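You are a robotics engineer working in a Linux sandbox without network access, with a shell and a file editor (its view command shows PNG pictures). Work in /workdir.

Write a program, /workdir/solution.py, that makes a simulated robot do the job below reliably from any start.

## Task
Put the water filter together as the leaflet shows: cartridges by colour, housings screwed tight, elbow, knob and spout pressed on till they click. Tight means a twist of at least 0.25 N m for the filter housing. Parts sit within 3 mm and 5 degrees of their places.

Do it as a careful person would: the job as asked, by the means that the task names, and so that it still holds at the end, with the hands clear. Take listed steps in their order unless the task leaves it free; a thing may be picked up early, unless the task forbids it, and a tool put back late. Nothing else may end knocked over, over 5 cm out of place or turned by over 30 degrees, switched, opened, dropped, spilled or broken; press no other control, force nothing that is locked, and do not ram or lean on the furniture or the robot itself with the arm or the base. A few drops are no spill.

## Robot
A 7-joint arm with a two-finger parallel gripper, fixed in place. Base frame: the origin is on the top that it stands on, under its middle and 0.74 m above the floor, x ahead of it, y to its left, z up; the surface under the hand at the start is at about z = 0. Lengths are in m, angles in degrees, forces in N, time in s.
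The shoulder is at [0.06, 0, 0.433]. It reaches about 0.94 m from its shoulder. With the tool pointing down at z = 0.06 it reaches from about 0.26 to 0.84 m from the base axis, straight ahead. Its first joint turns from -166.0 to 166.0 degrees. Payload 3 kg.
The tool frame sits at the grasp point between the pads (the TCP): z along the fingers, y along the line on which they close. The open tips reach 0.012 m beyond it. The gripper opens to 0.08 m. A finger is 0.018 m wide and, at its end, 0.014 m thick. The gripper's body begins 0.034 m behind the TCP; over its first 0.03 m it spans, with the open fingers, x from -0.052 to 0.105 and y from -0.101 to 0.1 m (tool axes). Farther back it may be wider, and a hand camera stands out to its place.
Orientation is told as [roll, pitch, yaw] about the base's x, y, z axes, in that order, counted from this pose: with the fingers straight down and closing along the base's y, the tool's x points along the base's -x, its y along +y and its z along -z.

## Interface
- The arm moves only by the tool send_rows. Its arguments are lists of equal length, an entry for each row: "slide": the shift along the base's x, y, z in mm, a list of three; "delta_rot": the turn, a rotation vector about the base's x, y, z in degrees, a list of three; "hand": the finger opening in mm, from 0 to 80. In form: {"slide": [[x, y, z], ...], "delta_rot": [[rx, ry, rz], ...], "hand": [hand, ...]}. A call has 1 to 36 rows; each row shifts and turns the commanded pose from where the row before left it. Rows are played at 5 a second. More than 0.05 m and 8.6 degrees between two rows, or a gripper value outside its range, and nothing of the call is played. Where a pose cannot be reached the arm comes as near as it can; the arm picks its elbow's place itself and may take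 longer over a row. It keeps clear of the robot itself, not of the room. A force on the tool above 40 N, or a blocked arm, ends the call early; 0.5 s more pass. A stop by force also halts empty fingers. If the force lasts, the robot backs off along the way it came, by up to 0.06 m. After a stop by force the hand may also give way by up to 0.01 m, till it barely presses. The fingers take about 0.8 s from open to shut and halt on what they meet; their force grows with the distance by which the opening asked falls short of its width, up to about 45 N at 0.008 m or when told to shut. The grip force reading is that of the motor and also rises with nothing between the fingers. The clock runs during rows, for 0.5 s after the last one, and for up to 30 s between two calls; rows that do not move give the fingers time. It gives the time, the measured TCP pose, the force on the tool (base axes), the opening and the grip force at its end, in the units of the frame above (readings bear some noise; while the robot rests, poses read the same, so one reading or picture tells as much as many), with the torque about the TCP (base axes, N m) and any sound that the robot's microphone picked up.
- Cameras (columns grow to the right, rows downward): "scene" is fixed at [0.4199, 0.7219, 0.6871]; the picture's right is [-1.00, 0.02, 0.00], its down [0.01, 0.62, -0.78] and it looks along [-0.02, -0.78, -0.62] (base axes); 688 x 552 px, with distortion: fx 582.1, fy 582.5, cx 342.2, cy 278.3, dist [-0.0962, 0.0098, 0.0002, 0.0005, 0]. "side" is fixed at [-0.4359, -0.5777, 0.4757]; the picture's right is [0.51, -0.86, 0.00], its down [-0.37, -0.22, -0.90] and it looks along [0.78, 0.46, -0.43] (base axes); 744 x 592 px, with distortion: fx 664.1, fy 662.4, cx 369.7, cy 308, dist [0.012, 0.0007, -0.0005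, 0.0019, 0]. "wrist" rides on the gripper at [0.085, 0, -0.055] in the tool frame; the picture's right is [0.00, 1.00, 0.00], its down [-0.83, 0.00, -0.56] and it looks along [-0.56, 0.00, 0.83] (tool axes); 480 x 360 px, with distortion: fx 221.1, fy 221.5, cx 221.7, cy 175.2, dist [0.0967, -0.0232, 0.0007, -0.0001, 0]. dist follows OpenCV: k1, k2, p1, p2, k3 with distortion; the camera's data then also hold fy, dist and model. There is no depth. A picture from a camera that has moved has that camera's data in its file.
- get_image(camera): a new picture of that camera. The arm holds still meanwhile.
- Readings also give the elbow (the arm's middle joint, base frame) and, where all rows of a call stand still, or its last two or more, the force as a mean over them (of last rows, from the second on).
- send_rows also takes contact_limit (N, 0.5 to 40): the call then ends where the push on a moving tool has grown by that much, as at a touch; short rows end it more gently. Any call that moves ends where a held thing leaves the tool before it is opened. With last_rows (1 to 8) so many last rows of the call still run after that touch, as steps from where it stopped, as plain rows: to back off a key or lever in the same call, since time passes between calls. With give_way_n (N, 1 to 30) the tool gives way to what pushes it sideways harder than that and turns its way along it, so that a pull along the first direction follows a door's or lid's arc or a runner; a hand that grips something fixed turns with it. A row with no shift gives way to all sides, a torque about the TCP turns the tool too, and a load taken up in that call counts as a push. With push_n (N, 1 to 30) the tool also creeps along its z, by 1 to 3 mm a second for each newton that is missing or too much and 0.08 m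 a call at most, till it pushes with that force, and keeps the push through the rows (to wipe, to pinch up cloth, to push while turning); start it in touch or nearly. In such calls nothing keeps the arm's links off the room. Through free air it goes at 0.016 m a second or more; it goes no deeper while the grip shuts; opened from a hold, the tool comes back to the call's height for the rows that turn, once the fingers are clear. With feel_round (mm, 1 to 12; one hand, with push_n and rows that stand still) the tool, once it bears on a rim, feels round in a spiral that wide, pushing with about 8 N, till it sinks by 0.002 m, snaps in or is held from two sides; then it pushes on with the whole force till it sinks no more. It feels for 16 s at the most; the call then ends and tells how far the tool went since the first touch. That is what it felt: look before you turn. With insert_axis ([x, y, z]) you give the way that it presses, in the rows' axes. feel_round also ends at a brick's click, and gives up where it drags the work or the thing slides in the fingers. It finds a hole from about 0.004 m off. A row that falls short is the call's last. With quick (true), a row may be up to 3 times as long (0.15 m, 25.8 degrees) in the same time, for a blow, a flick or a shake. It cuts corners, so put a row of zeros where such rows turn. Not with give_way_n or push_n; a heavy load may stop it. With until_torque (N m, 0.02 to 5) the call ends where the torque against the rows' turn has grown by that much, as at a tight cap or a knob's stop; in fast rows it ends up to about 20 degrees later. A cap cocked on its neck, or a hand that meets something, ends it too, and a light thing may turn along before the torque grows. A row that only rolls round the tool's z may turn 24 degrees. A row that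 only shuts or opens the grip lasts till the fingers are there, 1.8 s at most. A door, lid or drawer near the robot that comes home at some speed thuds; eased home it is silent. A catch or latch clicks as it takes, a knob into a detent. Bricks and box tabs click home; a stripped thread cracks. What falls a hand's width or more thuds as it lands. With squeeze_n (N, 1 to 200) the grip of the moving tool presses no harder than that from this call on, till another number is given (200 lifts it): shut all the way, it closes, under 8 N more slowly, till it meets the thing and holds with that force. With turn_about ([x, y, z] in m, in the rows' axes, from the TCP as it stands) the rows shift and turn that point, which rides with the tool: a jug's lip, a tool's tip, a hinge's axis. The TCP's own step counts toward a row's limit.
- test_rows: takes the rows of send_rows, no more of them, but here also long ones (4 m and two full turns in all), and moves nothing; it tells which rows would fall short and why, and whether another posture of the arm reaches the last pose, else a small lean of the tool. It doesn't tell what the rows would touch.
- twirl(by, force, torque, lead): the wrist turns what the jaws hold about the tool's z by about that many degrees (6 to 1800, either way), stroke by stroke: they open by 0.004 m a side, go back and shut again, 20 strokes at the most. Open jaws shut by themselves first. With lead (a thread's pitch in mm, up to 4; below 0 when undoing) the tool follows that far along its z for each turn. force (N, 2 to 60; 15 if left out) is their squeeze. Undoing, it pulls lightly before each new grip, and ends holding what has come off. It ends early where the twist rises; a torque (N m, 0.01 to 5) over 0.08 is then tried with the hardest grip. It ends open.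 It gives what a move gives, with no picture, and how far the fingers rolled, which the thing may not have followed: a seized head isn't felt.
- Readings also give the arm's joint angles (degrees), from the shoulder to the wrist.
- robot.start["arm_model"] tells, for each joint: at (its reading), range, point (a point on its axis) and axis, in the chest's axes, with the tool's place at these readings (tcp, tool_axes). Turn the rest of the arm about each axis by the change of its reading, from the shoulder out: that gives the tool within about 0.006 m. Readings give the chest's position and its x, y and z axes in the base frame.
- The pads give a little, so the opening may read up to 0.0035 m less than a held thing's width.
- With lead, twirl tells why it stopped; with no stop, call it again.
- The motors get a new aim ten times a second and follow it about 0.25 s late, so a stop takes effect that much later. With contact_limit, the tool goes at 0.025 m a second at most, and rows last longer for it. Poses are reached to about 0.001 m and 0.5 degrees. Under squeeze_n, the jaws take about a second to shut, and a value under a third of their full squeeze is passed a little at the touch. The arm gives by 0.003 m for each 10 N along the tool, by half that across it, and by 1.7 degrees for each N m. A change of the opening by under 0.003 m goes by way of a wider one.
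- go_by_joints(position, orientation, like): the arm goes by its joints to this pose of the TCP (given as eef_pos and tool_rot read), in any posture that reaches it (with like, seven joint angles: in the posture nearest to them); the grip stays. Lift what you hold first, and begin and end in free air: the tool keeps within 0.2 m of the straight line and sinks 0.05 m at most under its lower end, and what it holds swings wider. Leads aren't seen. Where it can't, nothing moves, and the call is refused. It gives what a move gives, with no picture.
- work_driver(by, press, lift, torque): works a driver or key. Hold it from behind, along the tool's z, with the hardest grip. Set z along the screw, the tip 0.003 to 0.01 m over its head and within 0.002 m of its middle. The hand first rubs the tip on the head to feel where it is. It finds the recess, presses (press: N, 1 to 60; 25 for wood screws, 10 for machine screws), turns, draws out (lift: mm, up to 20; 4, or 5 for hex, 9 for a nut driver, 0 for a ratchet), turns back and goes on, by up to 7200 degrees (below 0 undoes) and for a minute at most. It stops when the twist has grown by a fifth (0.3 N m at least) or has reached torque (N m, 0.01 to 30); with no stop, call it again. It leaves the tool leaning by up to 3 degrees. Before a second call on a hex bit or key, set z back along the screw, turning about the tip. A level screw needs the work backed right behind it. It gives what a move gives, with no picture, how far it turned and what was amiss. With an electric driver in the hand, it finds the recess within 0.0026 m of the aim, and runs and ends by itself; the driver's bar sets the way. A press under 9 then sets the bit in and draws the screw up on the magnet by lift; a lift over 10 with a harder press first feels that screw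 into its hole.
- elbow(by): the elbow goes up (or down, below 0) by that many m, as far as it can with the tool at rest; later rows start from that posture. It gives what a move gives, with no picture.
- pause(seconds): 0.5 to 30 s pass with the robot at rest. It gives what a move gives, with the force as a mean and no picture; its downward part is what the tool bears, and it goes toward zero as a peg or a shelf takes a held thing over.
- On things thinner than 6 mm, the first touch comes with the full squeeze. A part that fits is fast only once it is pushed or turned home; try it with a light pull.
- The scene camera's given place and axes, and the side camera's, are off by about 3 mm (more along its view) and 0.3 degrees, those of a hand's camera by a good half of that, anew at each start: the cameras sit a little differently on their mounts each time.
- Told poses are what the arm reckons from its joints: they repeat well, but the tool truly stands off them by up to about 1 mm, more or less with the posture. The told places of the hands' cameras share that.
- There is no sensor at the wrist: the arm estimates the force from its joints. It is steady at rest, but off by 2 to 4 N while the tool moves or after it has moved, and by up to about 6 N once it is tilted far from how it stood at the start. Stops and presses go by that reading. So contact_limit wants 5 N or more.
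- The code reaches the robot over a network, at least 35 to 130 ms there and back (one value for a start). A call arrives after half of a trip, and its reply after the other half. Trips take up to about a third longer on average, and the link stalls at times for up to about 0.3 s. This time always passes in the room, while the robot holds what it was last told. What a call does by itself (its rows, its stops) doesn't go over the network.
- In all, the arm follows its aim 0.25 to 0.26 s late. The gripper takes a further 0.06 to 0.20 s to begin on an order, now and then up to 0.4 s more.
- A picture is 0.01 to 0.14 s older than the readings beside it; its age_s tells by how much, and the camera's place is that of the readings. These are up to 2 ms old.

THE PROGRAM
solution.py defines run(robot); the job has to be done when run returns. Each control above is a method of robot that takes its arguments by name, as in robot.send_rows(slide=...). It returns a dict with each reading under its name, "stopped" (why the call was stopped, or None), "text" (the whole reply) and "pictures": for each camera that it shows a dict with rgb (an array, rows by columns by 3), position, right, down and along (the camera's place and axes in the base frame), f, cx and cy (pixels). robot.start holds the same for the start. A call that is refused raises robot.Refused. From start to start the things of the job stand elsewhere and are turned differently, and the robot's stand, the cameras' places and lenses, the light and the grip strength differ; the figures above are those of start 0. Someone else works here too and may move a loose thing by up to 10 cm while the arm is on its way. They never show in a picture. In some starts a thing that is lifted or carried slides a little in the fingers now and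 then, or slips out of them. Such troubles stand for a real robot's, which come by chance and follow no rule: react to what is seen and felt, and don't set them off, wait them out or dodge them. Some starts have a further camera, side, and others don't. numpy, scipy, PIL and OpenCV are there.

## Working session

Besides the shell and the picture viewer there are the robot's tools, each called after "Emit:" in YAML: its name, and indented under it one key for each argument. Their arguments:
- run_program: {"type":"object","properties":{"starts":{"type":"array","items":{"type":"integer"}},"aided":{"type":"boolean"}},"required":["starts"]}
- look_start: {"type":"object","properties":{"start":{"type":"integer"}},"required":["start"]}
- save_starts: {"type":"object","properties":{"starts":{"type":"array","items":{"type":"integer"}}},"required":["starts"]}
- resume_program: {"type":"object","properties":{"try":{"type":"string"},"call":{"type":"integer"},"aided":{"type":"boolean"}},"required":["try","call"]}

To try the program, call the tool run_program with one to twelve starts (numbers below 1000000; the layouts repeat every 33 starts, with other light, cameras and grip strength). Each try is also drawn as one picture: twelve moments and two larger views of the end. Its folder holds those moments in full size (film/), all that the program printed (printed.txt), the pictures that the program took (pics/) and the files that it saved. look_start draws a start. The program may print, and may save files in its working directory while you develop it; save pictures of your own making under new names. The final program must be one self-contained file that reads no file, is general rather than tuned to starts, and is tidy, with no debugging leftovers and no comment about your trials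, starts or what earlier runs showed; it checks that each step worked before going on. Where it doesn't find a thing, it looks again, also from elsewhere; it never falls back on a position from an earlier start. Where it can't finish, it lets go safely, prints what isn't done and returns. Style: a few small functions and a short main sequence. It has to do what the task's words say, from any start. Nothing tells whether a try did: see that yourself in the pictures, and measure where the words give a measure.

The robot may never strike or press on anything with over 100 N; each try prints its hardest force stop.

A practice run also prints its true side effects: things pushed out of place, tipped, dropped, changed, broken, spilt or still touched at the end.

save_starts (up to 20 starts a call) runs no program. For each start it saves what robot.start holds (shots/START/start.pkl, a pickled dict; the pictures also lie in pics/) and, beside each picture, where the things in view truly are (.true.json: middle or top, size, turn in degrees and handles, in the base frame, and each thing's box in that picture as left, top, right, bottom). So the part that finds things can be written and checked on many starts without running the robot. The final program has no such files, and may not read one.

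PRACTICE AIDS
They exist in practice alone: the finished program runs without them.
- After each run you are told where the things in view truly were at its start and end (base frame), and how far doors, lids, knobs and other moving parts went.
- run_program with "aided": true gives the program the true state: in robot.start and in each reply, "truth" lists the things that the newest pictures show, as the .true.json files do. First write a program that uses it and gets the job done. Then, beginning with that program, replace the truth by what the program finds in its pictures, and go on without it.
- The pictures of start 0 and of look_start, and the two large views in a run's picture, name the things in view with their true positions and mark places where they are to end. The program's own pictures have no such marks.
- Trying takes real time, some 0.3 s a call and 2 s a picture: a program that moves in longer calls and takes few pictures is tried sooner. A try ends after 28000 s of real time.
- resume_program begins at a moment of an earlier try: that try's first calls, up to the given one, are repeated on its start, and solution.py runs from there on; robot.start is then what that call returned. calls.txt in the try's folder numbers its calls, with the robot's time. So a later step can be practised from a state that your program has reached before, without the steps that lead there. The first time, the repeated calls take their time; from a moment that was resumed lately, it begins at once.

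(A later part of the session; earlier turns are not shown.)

```bash
cd /workdir; cat src/i_handling.py; cat src/j_job.py
```

```text
# ---------------------------------------------------------------- handling

HEADROOM = 12
FEELING = np.array(sorted(grid(span(4, 1), span(1.8, .9), [0]), key=lambda offset: length(offset * (1, 2.2, 0))))


def cheapest(cell, tools, opening, things, *carrying, handicap=0):
    """The cost, the index and the end postures of the easiest of the tool poses."""
    cost, ends = effort(tools, opening, things, *carrying)
    cost += cell.reluctance(tools) + handicap
    return cost.min(), cost.argmin(), ends[cost.argmin()]


def go_near(cell, tool, joints, path):
    """Takes the posture from which the work at the tool pose begins, and makes sure that the arm can follow the path."""
    cell.tried.append(tool)
    cell.travel(joints)
    if not cell.arm.can_pass(path):
        raise Trouble("the arm can't reach in this way")


def ease_to(cell, tool):
    """The last stretch, which ends at a touch."""
    cell.arm.slide(tool, 4, contact_limit=10)
    if length(place_of(cell.arm.tool - tool)) > 2.5:
        raise Trouble("something is in the fingers' way")


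def lift_of(thing):
    """How far a thing has to rise to come free."""
    return HEADROOM + thing.kind.depth * (place_of(thing.pose)[2] > 25 or thing.kind in (SCREEN, SPOUT))


def turnings(kind, pose):
    """The poses that come to the same for this kind of thing."""
    return pose @ turn(Z, SPINS if kind.round else [0])


def rough_grips(thing):
    """Grips from above round the whole of a lying part, whichever way it points."""
    rims, found = apply(thing.pose, thing.shape.rims), []
    middle = place_of(thing.pose, thing.shape.middle * Z)
    for frame in shift((*middle[:2], rims[:, 2].min() + 3)) @ turn(Z, range(0, 360, 15)):
        along, across, _ = apply(inverse(frame), rims).T
        across = across[np.abs(along) < 10]
        found += [(inverse(thing.pose) @ frame @ poses, width, 40) for poses, width, _
                  in grips(np.ptp(across), Y * (across.min() + across.max()) / 2, 0, span(60, 20), above=True) if width < 69]
    return found


def plan_grip(cell, thing, goals, choices=None):
    """The grip that best suits both the thing's place and one of the goals, if any does.

    It gives the tool's pose on the thing, the width and the posture to begin from.
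    """
    kind, things, least, plan = thing.kind, cell.things(thing), BLOCKED, None
    for poses, width, handicap in choices or kind.grips:
        if handicap + ((180 - lean(thing.pose @ poses).max()) / 45) ** 2 < least:
            cost, k, ends = cheapest(cell, thing.pose @ poses, width + 11, things, lift_of(thing), kind.shape.balls, inverse(poses))
            if cost + handicap < least:
                cost += cheapest(cell, goals @ poses[k], width + kind.slack, things, kind.depth + HEADROOM, kind.shape.balls, inverse(poses[k]))[0]
            if cost + handicap < least:
                least, plan = cost + handicap, (poses[k], width, ends[0])
    return plan


def is_peg(cell, thing, width):
    """The two ends of a fallen stopper look alike, but a light grip tells the thinner peg from the cap."""
    if thing.kind is not STOPPER or STOPPER not in cell.upset or width > 14:
        return False
    cell.arm.grip(12)
    return cell.arm.width < 13.05


def pick(cell, thing, plan, views):
    """Takes up a thing, which the views show, in the planned grip. One that proves to be upside down is left where it is."""
    if not plan:
        raise Trouble(f"there is no way to grip the {thing.kind.name}")
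    arm, others, (grip, width, joints) = cell.arm, cell.things(thing), plan
    arm.grip(width + 11)
    tool = thing.pose @ grip
    go_near(cell, tool, joints, [tool, *way_out(tool, lift_of(thing))])
    thing.pose = refine(thing.shape, thing.pose, [*views, arm.view()], (1.5, 1.5, .3, .3, .3, 1), others=others)
    arm.glide(withdrawn(thing.pose @ grip, 25))
    if match(thing.shape, thing.pose[None], [arm.view()], others)[0] < .1:
        raise Trouble(f"the {thing.kind.name} is not where it was")
    ease_to(cell, thing.pose @ grip)
    if is_peg(cell, thing, width):
        thing.pose = thing.pose @ STOPPER_TURNED
        arm.grip(width + 11)
        arm.glide(withdrawn(arm.tool, 85))
        return
    arm.grip(0)
    if abs(arm.width - width) > 2.5:
        arm.grip(width + 11)
        raise Trouble(f"the grip missed the {thing.kind.name}")
    cell.take(thing, grip)
    if thing.kind is not BASE:
        for pose in way_out(arm.tool, lift_of(thing))[1::2]:
            arm.glide(pose, 12)


def level_axes(tool):
    """Upright axes at the tool, with y along the line on which its fingers close."""
    return shift(place_of(tool)) @ turn(Z, heading(tool[:3, 1]) - 90)


def refit_held(cell, view):
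    """Finds from the latest views how the held thing sits between the fingers, where it may have slid down or swung."""
    if cell.held.kind is SPOUT and cell.glimpses:
        return
    view.told = inverse(view.tool) @ view.told
    cell.glimpses = [*cell.glimpses[-2:], view]
    shape, axes = cell.held.shape, inverse(view.tool) @ level_axes(view.tool)
    slips = grid([0], [0], np.arange(-22, 5), [0], span(20, 1), [0])
    poses = axes @ twist(slips) @ inverse(axes) @ cell.taken
    pose = poses[np.argmax(match(shape, poses, cell.glimpses) - np.minimum(length(slips), 13) / 60)]
    cell.held.pose = refine(shape, pose, cell.glimpses, (.5, .5, 1, .5, .7, 1), axes)


def carry(cell, goals):
    """Brings the held thing near the easiest of the goals, and gives that goal."""
    kind, rise = cell.held.kind, cell.held.kind.depth + HEADROOM
    tools = goals @ inverse(cell.held.pose)
    cost, k, ends = cheapest(cell, tools, cell.arm.width + kind.slack, cell.things(), rise, kind.shape.balls, cell.held.pose)
    if cost >= BLOCKED:
        raise Trouble(f"the {kind.name} can't be set down in this grip")
    go_near(cell, tools[k], ends[1], [raised(tools[k], rise), tools[k], withdrawn(tools[k], 85)])
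    return goals[k]


def shortfall(cell, goal):
    """The way from the held thing's foot to the goal."""
    return place_of(goal - cell.arm.tool @ cell.held.pose)


def true_up(cell, goal, beside):
    """Chrome shows poorly how far the spout has swung, so its peg is swung to a known place: beside its socket, touching it."""
    arm = cell.arm
    for behind, height in (beside + 15, 35), (beside + 15, 8), (beside - 8, 8):
        arm.slide(goal @ shift((-behind, 0, height)) @ inverse(cell.held.pose), 3, contact_limit=12)
        if arm.stopped:
            raise Trouble("something is in the spout's way")
    poses = turn(Y, span(10, .1)) @ cell.held.pose
    cell.held.pose = poses[np.abs(place_of(inverse(goal) @ arm.tool @ poses, 9 * Z)[:, 0] + beside).argmin()]
    for behind in beside + 5, 0:
        arm.glide(goal @ shift((-behind, 0, 35)) @ inverse(cell.held.pose), 8)


def descend(cell, goal, rim, force, pace):
    """Lowers the held thing from above a rim to the goal or to a touch, and tells how far it stays above the goal."""
    arm = cell.arm
    arm.glide(raised(goal @ inverse(cell.held.pose), rim + 7))
    for height, step in [(rim + 3, 2), *[(20, 5), (7, 3)] * bool(rim > 30), (-1, pace)]:
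        arm.slide(shift(shortfall(cell, raised(goal, height))) @ arm.tool, step, contact_limit=force)
        if arm.stopped:
            break
    return -shortfall(cell, goal)[2]


def press(arm, clicks):
    """Pushes the held part down till it has clicked once more and is home, eases off, and tells whether it has clicked."""
    for _ in range(14):
        if arm.push < (27 if arm.clicks == clicks else 8):
            arm.nudge(-1.2 * Z)
    arm.nudge(max(arm.push - 9, 0) / 3.3 * Z)
    return arm.clicks > clicks


def lower(cell, aim, to_click=False):
    """Slides the held thing into the place that aim gives.

    Where it lands on a rim it feels round for the hole, most of all along the line on which it may have swung.
    """
    arm, kind = cell.arm, cell.held.kind
    rim, clicks = kind.depth, arm.clicks
    arm.glide(raised(aim() @ inverse(cell.held.pose), rim + HEADROOM))
    for count, force, pace in (1, 8, 2), (7, 10, 1.3), (17, 12, 1.3):
        goal = aim()
        if kind is SPOUT:
            true_up(cell, goal, 18 if to_click else 16.2)
        for offset in FEELING[:count] * kind.play:
            height = descend(cell, shift(level_axes(arm.tool)[:3, :3] @ offset) @ goal, rim, force, pace)
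            if height < np.clip(kind.depth / 2, 6, 24) and (not to_click or press(arm, clicks)):
                cell.held.pose = inverse(arm.tool) @ raised(arm.tool @ cell.held.pose, -height * (height > 6))
                return
            rim = max(height, kind.depth * to_click)
            arm.glide(raised(arm.tool, rim - height + HEADROOM))
    raise Trouble(f"the {kind.name} does not go in")


def let_go(cell):
    arm = cell.arm
    arm.grip(arm.width + cell.held.kind.slack)
    thing = cell.leave()
    arm.glide(withdrawn(arm.tool, 85))
    return thing


def set_down(cell, goals):
    def aim():
        refit_held(cell, cell.arm.view())
        return raised(goal, -2)

    goal = carry(cell, goals)
    lower(cell, aim)
    return let_go(cell)


def set_in(cell, seat):
    """Brings the held part to its seat on the base, steering by the pictures, and leaves it there."""
    def aim():
        view = cell.arm.view()
        refit_base(cell, [view])
        refit_held(cell, view)
        return cell.base.pose @ seat

    kind, clicks = cell.held.kind, cell.arm.clicks
    seat = inverse(cell.base.pose) @ carry(cell, turnings(kind, raised(cell.base.pose @ seat, kind.drop)))
    lower(cell, aim, kind.clicks)
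    thing = let_go(cell)
    if kind.clicks and cell.arm.clicks == clicks:
        raise Trouble(f"the {kind.name} has come off again")
    return thing


def hover_over(cell, poses, opening, *but, handicap=0):
    """Brings the open hand to just above the easiest of some poses on the base, and gives that pose."""
    cell.arm.grip(opening)
    cost, k, ends = cheapest(cell, cell.base.pose @ poses, opening, cell.things(*but), handicap=handicap)
    if cost >= BLOCKED:
        raise Trouble("there is no room to work over the base")
    tool = cell.base.pose @ poses[k]
    go_near(cell, tool, ends[0], [tool])
    refit_base(cell, [cell.arm.view()])
    cell.arm.glide(withdrawn(cell.base.pose @ poses[k], 25))
    return cell.base.pose @ poses[k]


# ----------------------------------------------------------------- the job

TRIES = 7
FAILURES = Trouble, ValueError, IndexError      # the last two come where the pictures leave nothing to compute with
THREAD_PITCH, THREAD_END = 2.5, 36.5
FOOTPRINT = grid(span(175, 14), span(58, 14.5), [11], [0])
HAND_ROOM = np.array([(x, 14, 230, 120) for x in BOSSES] + [(x, 14, 170, 110) for x in (-230, 210)])


def awkwardness(cell, poses):
    """How ill each of the poses would suit the base while it is worked on."""
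    far = length(apply(poses, [(x, 14, 0) for x in (-150, 150, *BOSSES)])[..., :2] - SHOULDER[:2])
    near = np.maximum((320, 320, 350, 350, 350) - far, 0) / (25, 25, 12, 12, 12)
    return (near ** 2 + (np.maximum(far - 680, 0) / 40) ** 2).sum(1) + crowding(poses, HAND_ROOM, cell.room, -60, 25)


def is_fenced(cell, points):
    """Whether the points lie among the places where the job's things were found, and so on free table."""
    return (points[..., :2] @ cell.fence[:, :2].T + cell.fence[:, 2]).max(-1) < 25


def lifted_way(cell, move):
    """The poses through which the base is carried, as high as the stand's overhang allows, and last where it stands."""
    way = cell.base.pose @ twist(np.linspace(0, move, 8))
    top = np.vstack([FOOTPRINT + (0, 0, 22, 0), BASE.shape.balls])
    lift = next((lift for lift in (40, 30, 22) if gaps(raised(way, lift), top, cell.room, -100).min() > -3), 15)
    return np.concatenate([raised(way, lift), way[-1:]])


def in_the_way(cell, way):
    return [thing for thing in cell.things(cell.base) if gaps(way, FOOTPRINT, [thing], -100).min() < 8]


def better_place(cell):
    """The way to a handier pose for the base, if that is worth the while; few loose parts may stand in it."""
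    here = cell.base.pose
    moves = grid(span(210, 15), span(210, 15), [0], [0], [0], span(45, 7.5))
    moves = moves[is_fenced(cell, apply(here @ twist(moves), grid((-175, 175), (-58, 58), [0]))).all(1)]
    poses = here @ twist(moves)
    cost = awkwardness(cell, poses) + length(moves * (1, 1, 1, 1, 1, 3)) / 80 + 2
    best, least = None, awkwardness(cell, here[None])[0]
    for k in np.argsort(cost):
        if cost[k] < least:
            way = lifted_way(cell, moves[k])
            met = in_the_way(cell, way)
            cost[k] += sum(8 if thing.kind.tumbles else BLOCKED for thing in met)
            cost[k] += crowding(poses[k], FOOTPRINT, cell.things(cell.base, *met), 7, 12, -100)
            if cost[k] < least:
                best, least = way, cost[k]
    return best


def free_spot(cell, thing, reserved=()):
    """A handy place on the table, near the thing and well clear of all others."""
    places = grid(span(700, 20), span(700, 20), [0])
    spots, others = shift(places[is_fenced(cell, places)]), [*cell.things(thing), *reserved]
    cost = (((length((place_of(spots) - SHOULDER)[:, :2]) - 470) / 90) ** 2 + length(place_of(spots) - thing.middle) / 150
            + 3 * crowding(spots, np.array([(0, 0, 10, 40)]), others, 0, 25, -100)
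            + 2 * crowding(spots, np.array([(0, 0, 110, 60)]), others, 0, 40, -100))
    return spots[cost.argmin()]


def locate(cell, thing):
    """Brings a loose part's pose up to date; gives the views of it."""
    cell.focus = thing
    found, views = scrutinise(cell, thing)
    if not is_likely(found) or found.kind is not thing.kind:
        raise Trouble(f"the {thing.kind.name} is not where it was")
    if lean(found.pose) > 20:
        cell.upset.add(thing.kind)
    upside_down = thing.kind is STOPPER and lean(thing.pose) > 90 > lean(found.pose)
    thing.pose = found.pose @ STOPPER_TURNED if upside_down else found.pose
    return views


def layings(thing, spot):
    """Sets of poses in which a part may be left on a spot: from upright to ever more tipped, and last as it lies but turned."""
    for tip in range(0, 20 if thing.kind.tall else max(int(lean(thing.pose)) - 25, 1), 15):
        spins = turn(Z, SPINS[::3])[:, None] @ turn(Y, tip) if tip else np.eye(4)
        poses = (spins @ turn(Z, SPINS) @ shift(-thing.shape.middle * Z)).reshape(-1, 4, 4)
        yield spot @ raised(poses, 3 - apply(poses, thing.shape.rims)[..., 2].min(1))
    lying = shift(-thing.middle * FLAT) @ raised(thing.pose, 3 - apply(thing.pose, thing.shape.rims)[:, 2].min())
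    yield spot @ turn(Z, span(20, 20) - 80) @ lying


def reposition(cell, thing, views, reserved=()):
    """Moves a part to a free spot, and leaves it there as nearly upright as the hand can turn it."""
    for goals in layings(thing, free_spot(cell, thing, reserved)):
        if plan := plan_grip(cell, thing, goals):
            break
    pick(cell, thing, plan or plan_grip(cell, thing, goals, rough_grips(thing)), views)
    return set_down(cell, goals) if cell.held else thing


def follow_base(cell):
    refit_base(cell, cell.inspect(apply(cell.base.pose, [(-120, -30, 40), (120, -30, 40)])), moved=True)


def make_room(cell):
    """Moves the base, if it stands too near to the robot to be worked on."""
    arm, way = cell.arm, better_place(cell)
    if way is None:
        return
    for thing in in_the_way(cell, way):
        locate(cell, reposition(cell, thing, locate(cell, thing), [Thing(BASE, raised(pose, -place_of(pose)[2])) for pose in way]))
    cell.focus, cell.surveyed = cell.base, False
    views = cell.inspect([cell.base.middle])
    refit_base(cell, views)
    choices = [grip for grip in BASE.grips if gaps(grip[0], HAND_BALLS, [Thing(BASE, np.eye(4))]).min() > 2]
    pick(cell, cell.base, plan_grip(cell, cell.base, way[-1:], choices), views)
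    for pose in way[0], way[-2], raised(way[-1], 8):
        arm.glide(pose @ inverse(cell.held.pose), 10)
    arm.slide(raised(arm.tool, -10), 2)
    let_go(cell)
    cell.base.pose = way[-1]
    follow_base(cell)
    cell.focus, cell.surveyed = None, True


def fetch(cell, thing, views, goals):
    """Takes up a part for one of the goals; as long as no grip serves both ends, it is repositioned."""
    for _ in range(6):
        plan = plan_grip(cell, thing, goals)
        if plan or not thing.kind.tumbles:
            pick(cell, thing, plan, views)
        else:
            thing = reposition(cell, thing, views)
        if cell.held:
            return
        views = locate(cell, thing)
    raise Trouble(f"the {thing.kind.name} can't be turned the right way up")


def off_seat(cell, thing, seat):
    return inverse(cell.base.pose @ seat) @ thing.pose


def is_seated(cell, thing, seat):
    """Parts can't sink into their seats, so heights below them count less. Those of seals and housings show poorly."""
    off = off_seat(cell, thing, seat)
    x, y, z = place_of(off)
    height = (max(z, 0) + min(z + 3, 0)) / (2 if thing.kind in (SEAL, HOUSING) else 1)
    return length(np.array([x, y, height])) < 2.8 and lean(off) < 5


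def points_right(cell, thing, seat):
    """Whether a part that has clicked home is turned as the leaflet shows."""
    views, angles = cell.inspect([thing.middle] * 2), span(180, 2)
    refit_base(cell, views)
    scores = likeness(thing.kind, cell.base.pose @ seat @ turn(Z, angles), views, cell.things(thing))
    return scores[np.abs(angles) < 5].max() > scores.max() - .05


def coax_seal(cell, seal, seat):
    """Centres a seal that hangs on its boss between the closing fingers, and then pushes it down with their tips."""
    arm, off = cell.arm, off_seat(cell, seal, seat)
    downhill = heading(off[:2, 2] + place_of(off)[:2] / 50)
    poses = seat @ shift(place_of(off) * FLAT / 2 + 19 * Z) @ turn(Z, downhill + SPINS) @ DOWN
    opening = min(62 + length(place_of(off)[:2]), 80)
    tool = raised(hover_over(cell, poses, opening, seal, handicap=40 * np.cos(np.radians(SPINS)) ** 2), -5.5)
    arm.slide(tool, 4, contact_limit=10)
    tool[:2, 3] = place_of(cell.base.pose @ seat)[:2]
    arm.opening = 56
    arm.slide(tool, .7)
    arm.grip(62)
    arm.glide(raised(tool, 23))
    for opening, height in (38, 16), (49, 2):
        arm.grip(opening)
        arm.slide(raised(tool, height), 2, contact_limit=10)
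        arm.nudge(3 * Z)
    arm.glide(raised(tool, 85))
    seal.pose = cell.base.pose @ seat


def choose(cell, kind, seat, goals):
    """The part of this kind that is at the seat already, or else the nearest one that can be gripped."""
    things = sorted((thing for thing in cell.loose if thing.kind is kind), key=lambda thing: length(thing.middle - SHOULDER))
    if not things:
        raise Trouble(f"no {kind.name} was found")
    at_seat = (thing for thing in things if length(place_of(off_seat(cell, thing, seat))) < 35)
    in_reach = (thing for thing in things if len(things) > 1 and plan_grip(cell, thing, goals))
    return next(chain(at_seat, in_reach, things))


def fit(cell, kind, seat):
    """Puts a part of this kind on its seat and sees that it sits there."""
    goals = turnings(kind, raised(cell.base.pose @ seat, kind.drop))
    thing = choose(cell, kind, seat, goals)
    views = locate(cell, thing)
    hanging = kind is SEAL and length(place_of(off_seat(cell, thing, seat))) < 25
    if kind.clicks or not (hanging or is_seated(cell, thing, seat)):
        fetch(cell, thing, views, goals)
        thing = set_in(cell, seat)
        if not kind.clicks:
            locate(cell, thing)
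    for _ in range(3):
        if kind is SEAL and not is_seated(cell, thing, seat):
            coax_seal(cell, thing, seat)
            locate(cell, thing)
    if not (points_right if kind.clicks else is_seated)(cell, thing, seat):
        raise Trouble(f"the {kind.name} does not sit right")
    cell.loose.remove(thing)
    cell.fitted.append(Thing(kind, seat.copy()))
    cell.focus = None


def tighten(cell):
    """Screws the last housing down till it resists, which must not come before the end of its thread."""
    arm, housing = cell.arm, cell.fitted[-1]
    ease_to(cell, hover_over(cell, raised(housing.pose, 107) @ turn(Z, SPINS) @ DOWN, 63))
    start = place_of(arm.tool)
    for _ in range(3):
        arm.call("twirl", by=1500, force=30, torque=.42, lead=2.7)
        housing.pose[2, 3] = max(housing.pose[2, 3] - arm.rolled * THREAD_PITCH / 360, THREAD_END)
        resists = "rose to the torque" in arm.text
        if arm.stopped or resists:
            break
    arm.opening = 63
    arm.nudge((0, 0, 0))
    cell.base.pose = shift((place_of(arm.tool) - start) * FLAT) @ cell.base.pose
    arm.glide(withdrawn(arm.tool, 85))
    follow_base(cell)
    if not resists or housing.pose[2, 3] > THREAD_END + 2:
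        raise Trouble("the housing is not tight")


def parking(cell):
    """The poses in which the held part can be left: where it came from, unless it was taken off the base."""
    kind, origin = cell.held.kind, cell.focus
    if kind is SPOUT:
        return cell.mat.pose @ shift(SPOUT_HOLDER) @ turn(Z, SPINS)
    if cell.is_on_base(origin):
        return free_spot(cell, origin) @ shift(3 * Z) @ turn(Z, SPINS)
    return turnings(kind, origin.pose)


def put_down(cell):
    """Lowers the held thing onto whatever is below it."""
    cell.arm.slide(raised(cell.arm.tool, -place_of(cell.arm.tool)[2]), 4, contact_limit=8)
    let_go(cell)


def back_off(cell):
    """Brings the hand out into the open, and puts away what it still holds."""
    arm = cell.arm
    arm.nudge((0, 0, 0))
    if cell.holds() and cell.held.kind is BASE:
        put_down(cell)
    ways = raised(arm.tool, np.arange(0, cell.held.kind.depth + 40, 4)) if cell.held else withdrawn(arm.tool, np.arange(0, 88, 4))
    arm.slide(ways[np.minimum(gaps(ways, cell.hand(), cell.things()).min(1), 35).argmax()], 5, contact_limit=12)
    if cell.holds():
        set_down(cell, parking(cell))


def give_up(cell):
    """Empties the hand, if need be on the spot."""
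    with suppress(*FAILURES):
        back_off(cell)
    with suppress(*FAILURES):
        if cell.holds():
            put_down(cell)


def achieve(cell, step, *arguments):
    """Does a step. After a failure it looks for the part again, and if need be surveys the whole table."""
    cell.tried, cell.balked = [], []
    for attempt in range(TRIES):
        try:
            if attempt:
                back_off(cell)
            if attempt and cell.focus and cell.surveyed:
                find_again(cell, cell.focus)
            if attempt == 3 or not cell.surveyed or attempt and any(map(cell.misses, PARTS)):
                survey(cell)
            return step(cell, *arguments)
        except FAILURES as trouble:
            print(f"Attempt {attempt + 1}: {trouble}.")
            cell.tried, cell.balked = [], cell.balked + cell.tried
    raise Trouble("too many attempts have failed")


def run(robot):
    cell = Cell(robot)
    try:
        achieve(cell, make_room)
        for kind, seat in STEPS:
            achieve(cell, fit, kind, seat)
            if kind is HOUSING:
                achieve(cell, tighten)
        print("The filter is put together.")
    except Trouble as trouble:
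        print(f"Stopped, as {trouble}. Not fitted:", ", ".join(kind.name for kind, _ in STEPS[len(cell.fitted):]))
        give_up(cell)
```

```bash
cd /workdir; cat src/a_geometry.py src/b_parts.py
```

```text
"""Puts the water filter together in the order of its leaflet.

Lengths are in mm and angles in degrees. A pose is a 4 x 4 matrix; most helpers
take whole stacks of them, so that many candidates are judged at once.
"""
from contextlib import suppress
from dataclasses import dataclass, field
from itertools import chain, product

import cv2
import numpy as np
from scipy import ndimage
from scipy.spatial import ConvexHull
from scipy.spatial.transform import Rotation

X, Y, Z = np.eye(3)
FLAT = X + Y
POINT = np.zeros((1, 4))    # a ball (x, y, z, radius) of no size


class Trouble(Exception):
    """A step did not go as it should."""


# ---------------------------------------------------------------- geometry

def shift(vector):
    pose = np.zeros(np.shape(vector)[:-1] + (4, 4)) + np.eye(4)
    pose[..., :3, 3] = vector
    return pose


def turn(axis, angle):
    angle = np.radians(angle)[..., None, None]
    cross = np.zeros((4, 4))
    cross[:3, :3] = np.cross(np.eye(3), axis)
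    return np.eye(4) + np.sin(angle) * cross + (1 - np.cos(angle)) * (cross @ cross)


def twist(step):
    """The pose for a shift and a rotation vector, six numbers in all."""
    step = np.asarray(step, float)
    pose = shift(step[..., :3])
    pose[..., :3, :3] = Rotation.from_rotvec(step[..., 3:], degrees=True).as_matrix()
    return pose


def inverse(pose):
    back = shift(-np.einsum("...ji,...j->...i", pose[..., :3, :3], pose[..., :3, 3]))
    back[..., :3, :3] = np.swapaxes(pose[..., :3, :3], -1, -2)
    return back


def apply(pose, points):
    return np.asarray(points, float) @ np.swapaxes(pose[..., :3, :3], -1, -2) + pose[..., None, :3, 3]


def place_of(pose, point=(0, 0, 0)):
    return pose[..., :3, :3] @ np.asarray(point, float) + pose[..., :3, 3]


def dot(first, second):
    return np.einsum("...i,...i->...", first, second)


def length(vector):
    return np.sqrt(dot(vector, vector))


def unit(vector):
    return vector / (length(vector)[..., None] + 1e-9)


def raised(pose, height):
    return shift(np.multiply.outer(height, Z)) @ pose


def withdrawn(tool, way):
    return tool @ shift(np.multiply.outer(way, -Z))


def lean(pose):
    return np.degrees(np.arccos(np.clip(pose[..., 2, 2], -1, 1)))


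def heading(vector):
    return np.degrees(np.arctan2(vector[..., 1], vector[..., 0]))


def difference(first, second):
    """The shift and the rotation vector that lead from one pose to another."""
    rotation = Rotation.from_matrix(second[:3, :3] @ first[:3, :3].T)
    return np.r_[place_of(second) - place_of(first), rotation.as_rotvec(degrees=True)]


def grid(*axes):
    return np.stack(np.meshgrid(*axes, indexing="ij"), -1).reshape(-1, len(axes)).astype(float)


def span(reach, step):
    return np.arange(-reach, reach + step / 2, step)


def circle(radius, angles):
    return radius * turn(Z, angles)[..., :3, 0]


DOWN = turn(Y, 180)


class Shape:
    """A solid of cylinders (radius, end, end) and boxes (corner, corner).

    Tubes are cylinders whose rims don't show, glass hides nothing, and lines
    only show.
    """

    def __init__(self, cylinders=(), tubes=(), glass=(), lines=(), boxes=()):
        solids = [*cylinders, *tubes, *glass]
        self.radius = np.array([r for r, _, _ in solids], float)
        self.start = np.array([a for _, a, _ in solids], float).reshape(-1, 3)
        along = np.array([b for _, _, b in solids], float).reshape(-1, 3) - self.start
        self.axis, self.size = unit(along), length(along)
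        self.opaque = (np.arange(len(solids)) < len(solids) - len(glass)) & (self.size > 1)
        self.boxes = np.array(boxes, float).reshape(-1, 2, 3)
        corners = np.vstack([self.start, self.start + along, *self.boxes])
        self.middle = (corners.min(0) + corners.max(0)) / 2
        self.bound = length(corners - self.middle).max() + self.radius.max(initial=0)
        edges = [e for solid in [*solids, *lines] for e in self._sides(*solid)]
        edges += [e for cylinder in cylinders for e in self._rims(*cylinder)]
        self.edges = [np.array(column, float) for column in zip(*edges)]
        self.balls = np.array([(*(start + axis * along), radius)
                               for start, axis, size, radius in zip(self.start, self.axis, self.size, self.radius)
                               for along in np.arange(min(radius, size) / 2, size, max(radius, 8)) if size > 1]).reshape(-1, 4)
        self.balls[:, 2] = self.balls[:, 2:].max(1)

    @property
    def rims(self):
        return np.vstack([self.start, *(self.outline(1e4 * eye)[0] for eye in (X, Y))])

    @staticmethod
    def _sides(radius, start, end):
        along = np.subtract(end, start)
        count = min(round(length(along) / 3.5), 14)
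        return [(start + along * (k + .5) / count, unit(along), side)
                for k in range(count) for side in {radius, -radius}]

    @staticmethod
    def _rims(radius, start, end):
        axis = unit(np.subtract(end, start))
        frame = Rotation.align_vectors([axis], [Z])[0].as_matrix()
        spokes = circle(1, np.linspace(0, 360, 12 + int(radius), endpoint=False)) @ frame.T
        ends = (start, end) if length(np.subtract(end, start)) > 1 else (end,)
        return [(centre + radius * spoke, np.cross(axis, spoke), 0) for centre in ends for spoke in spokes]

    def distance(self, points):
        """How far the points are outside the solid; below 0 inside."""
        axial = points @ self.axis.T - (self.start * self.axis).sum(1)
        square = length(points)[..., None] ** 2 - 2 * points @ self.start.T + length(self.start) ** 2
        rounds = np.stack([np.sqrt(np.abs(square - axial ** 2)) - self.radius,
                           np.abs(axial - self.size / 2) - self.size / 2], -1)
        blocks = np.maximum(self.boxes[:, 0] - points[..., None, :], points[..., None, :] - self.boxes[:, 1])
        return np.minimum(*[(length(np.maximum(over, 0)) + np.minimum(over.max(-1), 0)).min(-1, initial=1e3)
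                            for over in (rounds, blocks)])

    def hides(self, points, eye):
        """Whether something opaque stands between each point and the eye."""
        hidden = np.zeros(points.shape[:-1], bool)
        sight = eye - points
        for low, high in self.boxes[(self.boxes[:, 1] - self.boxes[:, 0]).min(1) > 10]:
            ends = [np.moveaxis((corner - points) / (sight + 1e-9), -1, 0).copy() for corner in (low + 2, high - 2)]
            hidden |= np.minimum(*ends).max(0, initial=0) < np.maximum(*ends).min(0, initial=1)
        for k in np.flatnonzero(self.opaque):
            offset, axis = points - self.start[k], self.axis[k]
            axial, climb = offset @ axis, sight @ axis + 1e-9
            ends = (.4 - axial) / climb, (self.size[k] - .4 - axial) / climb
            first, last = np.maximum(np.minimum(*ends), 0), np.minimum(np.maximum(*ends), 1)
            offset, drift = offset - axial[..., None] * axis, sight - climb[..., None] * axis
            nearest = np.clip(-dot(offset, drift) / (dot(drift, drift) + 1e-9), first, last)
            hidden |= (first < last) & (length(offset + nearest[..., None] * drift) < self.radius[k] - .4)
        return hidden

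    def outline(self, eye, every=1):
        """Points of the edges as seen from the eye, their tangents, and which of them show."""
        centres, tangents, radii = (column[::every] for column in self.edges)
        points = centres + radii[:, None] * unit(np.cross(tangents, eye - centres))
        return points, tangents, ~self.hides(points, eye)


def post(radius, low, high, x=0, y=0):
    return radius, (x, y, low), (x, y, high)


def disc(radius, height, x=0, y=0):
    return post(radius, height, height + .1, x, y)


def bent(radius, points):
    return [(radius, a, b) for a, b in zip(points, points[1:])]


# ------------------------------------------------------------------- parts

# Colours as logarithms of red, green and blue, counted from the table's.
WHITE, BLACK = (.1, .1, .1), (-1.15, -1.15, -1.1)
BLUE, YELLOW, ORANGE = (-1.07, -.72, -.2), (-.1, -.27, -1.22), (.1, -.25, -.65)
SPINS, PITCHES, ALL_ROUND = np.arange(0, 360, 10), span(70, 5), np.arange(0, 360, 5)
BOSSES = (-86, 0, 86)
SEAL_RADIUS = 26.25
UPRIGHT = 0, 0


@dataclass(eq=False)
class Kind:
    """What is known of a sort of thing. Its frame stands on its foot."""
    name: str
    shape: Shape
    colour: tuple = None
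    patch: tuple = (0, 0)       # radius and height of a circle inside its colour
    ring: tuple = None          # radius and height of the rim it is spotted by
    tumbles: tuple = ()         # (roll, tip) of the ways it may lie on its side
    grips: list = field(default_factory=list)
    blot: tuple = None          # colour, radius and place of a spot that stands out more than its body
    halo: Shape = None          # a shell round a shiny thing, where there should be no edges
    floors: tuple = (0, 8)      # heights that it may rest on, the usual one first
    round: bool = True
    count: int = 1
    depth: float = 0            # how far it slides into its seat
    drop: float = 0             # how far above its seat it is let go
    slack: float = 8            # how much wider the fingers open to let go
    play: float = 2.3           # how far off its seat it still slides in
    clicks: bool = False

    @property
    def tall(self):
        return self.shape.middle[2] > 40


@dataclass(eq=False)
class Thing:
    kind: Kind
    pose: np.ndarray
    likeness: float = 0

    @property
    def shape(self):
        return self.kind.shape

    @property
    def middle(self):
        return place_of(self.pose, self.shape.middle)


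def grips(width, point, spins=None, pitches=PITCHES, aside=0, above=False, handicap=0, back=3):
    """Sets of tool poses that hold a part alike, each with the width that it reads and its handicap.

    The pads' middle is at the point, or with above their lowest corner.
    """
    found = []
    for spin, pitch in product([SPINS] if spins is None else np.reshape(spins, (-1, 1)), pitches):
        rise = above * 9.3 * (np.cos(np.radians(pitch)) + abs(np.sin(np.radians(pitch))))
        found.append((shift(point) @ turn(Z, spin) @ shift((0, aside, rise)) @ withdrawn(turn(Y, 180 + pitch), back), width, handicap))
    return found


def cartridge(name, colour):
    return Kind(name + " cartridge", Shape([post(20, 0, 96), disc(6.8, 96), disc(6.8, -.1)]), colour, (14, 88), (20, 96),
                [(0, 90)], grips(39.5, (0, 0, 78)), depth=16)


BASE = Kind("base", Shape(
    [solid for x in BOSSES for solid in (post(22.7, 32, 47.2, x, 14), post(6.3, 47.2, 62.6, x, 14), disc(6.2, 32, x - 30.6, -38))]
    + [post(12, 32, 53.5, -150, 12), disc(6.5, 53.5, -150, 12), post(12, 32, 53.2, 150, 20), disc(6.5, 53.2, 150, 20),
       post(12.9, 32, 36, 150, -34), post(3.8, 36, 47.4, 150, -34)], boxes=[((-175, -58, 0), (175, 58, 33))]),
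    ring=(22.7, 47.2), round=False,
    grips=[grip for spin in range(0, 360, 15)
           for grip in grips(45.6, (0, 14, 34.7), spin, span(40, 10), above=True, handicap=15 * abs(np.sin(np.radians(spin))))])
MAT = Kind("mat", Shape(
    [solid for x, y, top in ((72.4, -90, 20.4), (72.4, 0, 20.4), (72.4, 90, 20.4), (128.4, -90, 27))
     for solid in (post(10.2, 8, top, x, y), disc(6.6, top, x, y))] + [post(10.2, 8, 32, 128.1, 105.2)],
    lines=bent(0, [(-41.3, -134.6, 8), (158.3, -134.6, 8), (158.3, 134.6, 8), (-41.3, 134.6, 8), (-41.3, -134.6, 8)]),
    boxes=[((-41.3, -134.6, 0), (158.3, 134.6, 8))]
    + [((-33, y + rail - 7.5, 8), (33, y + rail + 7.5, 16)) for y in (-90, 0, 90) for rail in (-21, 21)]), round=False)
SEAL = Kind("seal", Shape(glass=bent(2.25, circle(SEAL_RADIUS, np.arange(0, 361, 15)) + 2.25 * Z)), BLACK, (SEAL_RADIUS, 2),
            (28.5, 2.25), floors=(16, 8, 0), count=3, drop=19.5, slack=4.5,
            grips=[grip for side in (1, -1) for low, handicap in ((-3, 0), (.5, 25))
                   for grip in grips(4.6, (0, 0, low), None, span(55, 5), side * SEAL_RADIUS, above=True, handicap=handicap)])
CARTRIDGES = cartridge("white", WHITE), cartridge("black", BLACK), cartridge("orange", ORANGE)
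STOPPER = Kind("stopper", Shape([post(6.4, .3, 10.4), post(15.9, 10.4, 12.9), post(6.8, 12.9, 23.4)]), BLUE, (9, 13), None, [(0, 45), (0, 90)],
               grips(13.4, (0, 0, 14.5), above=True) + grips(31.6, (0, 0, 11.5), None, ALL_ROUND, handicap=30, back=7), count=3, depth=10)
HOUSING = Kind("housing", Shape([disc(28.7, 20), disc(23.3, 20), disc(24.7, 127)], tubes=[post(29, 0, 20)], glass=[post(25.7, 20, 127)]),
               WHITE, (27, 20), (23.3, 20), [(0, 91.5)], grips(51.6, (0, 0, 110)), count=3, depth=116)
SCREEN = Kind("screen", Shape([post(10.7, 16.6, 19.5), post(6.2, 19.5, 28.3), disc(2.9, 28.3), disc(4, .4)], tubes=[post(6, 1.6, 16.6)]),
              YELLOW, (4, 21), None, [(0, 71), (0, 114)], grips(12, (0, 0, 20), above=True) + grips(20.8, (0, 0, 18), None, ALL_ROUND, handicap=30, back=7),
              depth=16, play=1.5)
ELBOW = Kind("elbow", Shape([post(16, 0, 33), disc(14.2, 35.6), disc(12.4, -.1), (7.1, (29.8, 0, 28.2), (34, 0, 28.2))],
                             tubes=[(7, (16, 0, 28.2), (29.8, 0, 28.2))]),
             WHITE, (9, 18), (15, 34.5), [(75, 90), (-75, 90), (70, 135), (-70, 135), (0, 180)],
             grips(49.3, (9, 0, 27), (90, -90)) + grips(31.6, (0, 0, 24), (0, 15, -15, 180, 165, -165))
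             + [grip for spin, side in ((30, 1), (-30, 1), (150, -1), (-150, -1)) for pitch in PITCHES
                for grip in grips(31.6, (0, 0, 24), spin, [pitch], handicap=25 * (side * pitch > 25))]
             + [grip for spin, side in ((105, 1), (-105, 1), (75, -1), (-75, -1))
                for grip in grips(31.6, (0, 0, 11), spin, side * np.arange(50, 91, 5), handicap=30)]
             + grips(49.3, (9, 0, 22), (90, -90), ALL_ROUND[15:-14], handicap=30, back=6),
             blot=(BLUE, 1, (32, 0, 28)), round=False, depth=21, clicks=True)
KNOB = Kind("knob", Shape([post(13.4, 0, 19.8), disc(4.4, -.1)]), BLUE, (7, 11), None, [(0, 90), (0, 180)],
            grips(27, (0, 0, 4), above=True) + grips(27, (0, 0, 10), None, ALL_ROUND, handicap=15, back=7), depth=12, clicks=True)
ARCH = [(37 - 37 * np.cos(angle), 0, 132.5 + 37 * np.sin(angle)) for angle in np.linspace(0, np.pi, 13)]
SPOUT = Kind("spout", Shape([post(9.2, 19.4, 40.8), disc(5.9, .8)], tubes=[post(6, 0, 19.4), *bent(4.7, [(0, 0, 41), *ARCH, (74, 0, 122)])]),
             halo=Shape(glass=bent(7.7, [(0, 0, 50), *ARCH, (74, 0, 122)])),
             grips=grips(9.3, (1, 0, 142), 0, span(50, 5)) + grips(9.3, (1, 0, 142), 180, span(50, 5), handicap=8),
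             round=False, depth=18, play=1.5, clicks=True)
LEAFLET = Kind("leaflet", Shape(lines=bent(0, [(0, -210, 200), (0, -210, 0), (0, 210, 0), (0, 210, 200)]),
                                boxes=[((0, -212, -20), (130, 212, 302))]))
WALL = Kind("wall", Shape(lines=bent(0, [(x, 0, 0) for x in span(600, 200)]), boxes=[((-2000, 0, -50), (2000, 300, 2000))]))
STAND = Kind("stand", Shape([post(110, 0, 70), post(35, 100, 1200, -160, 170)], boxes=[((-210, -133, 62), (159, 228, 109))]))
COLUMN = Kind("robot", Shape([post(92, 100, 300, 60), post(145, 300, 520, 60)], boxes=[((-95, -95, 100), (60, 95, 240))]))
PARTS = SPOUT, SEAL, *CARTRIDGES[::-1], HOUSING, STOPPER, KNOB, SCREEN, ELBOW

# The leaflet's steps, each with the pose of its part on the base.
STEPS = [*((SEAL, shift((x, 14, 32))) for x in BOSSES),
         *((kind, shift((x, 14, 48))) for kind, x in zip(CARTRIDGES, BOSSES)),
         *((STOPPER, shift((x, 14, 133.5))) for x in BOSSES),
         *((HOUSING, shift((x, 14, 44))) for x in BOSSES),
         (SCREEN, shift((-150, 12, 37.5))),
         (ELBOW, shift((-150, 12, 45)) @ turn(Z, 90)),
         (KNOB, shift((150, -34, 35.5))),
         (SPOUT, shift((150, 20, 36)) @ turn(Z, -90))]
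SPOUT_HOLDER = 128.1, 105.2, 13.5
STOPPER_TURNED = shift(23.7 * Z) @ turn(X, 180)
```

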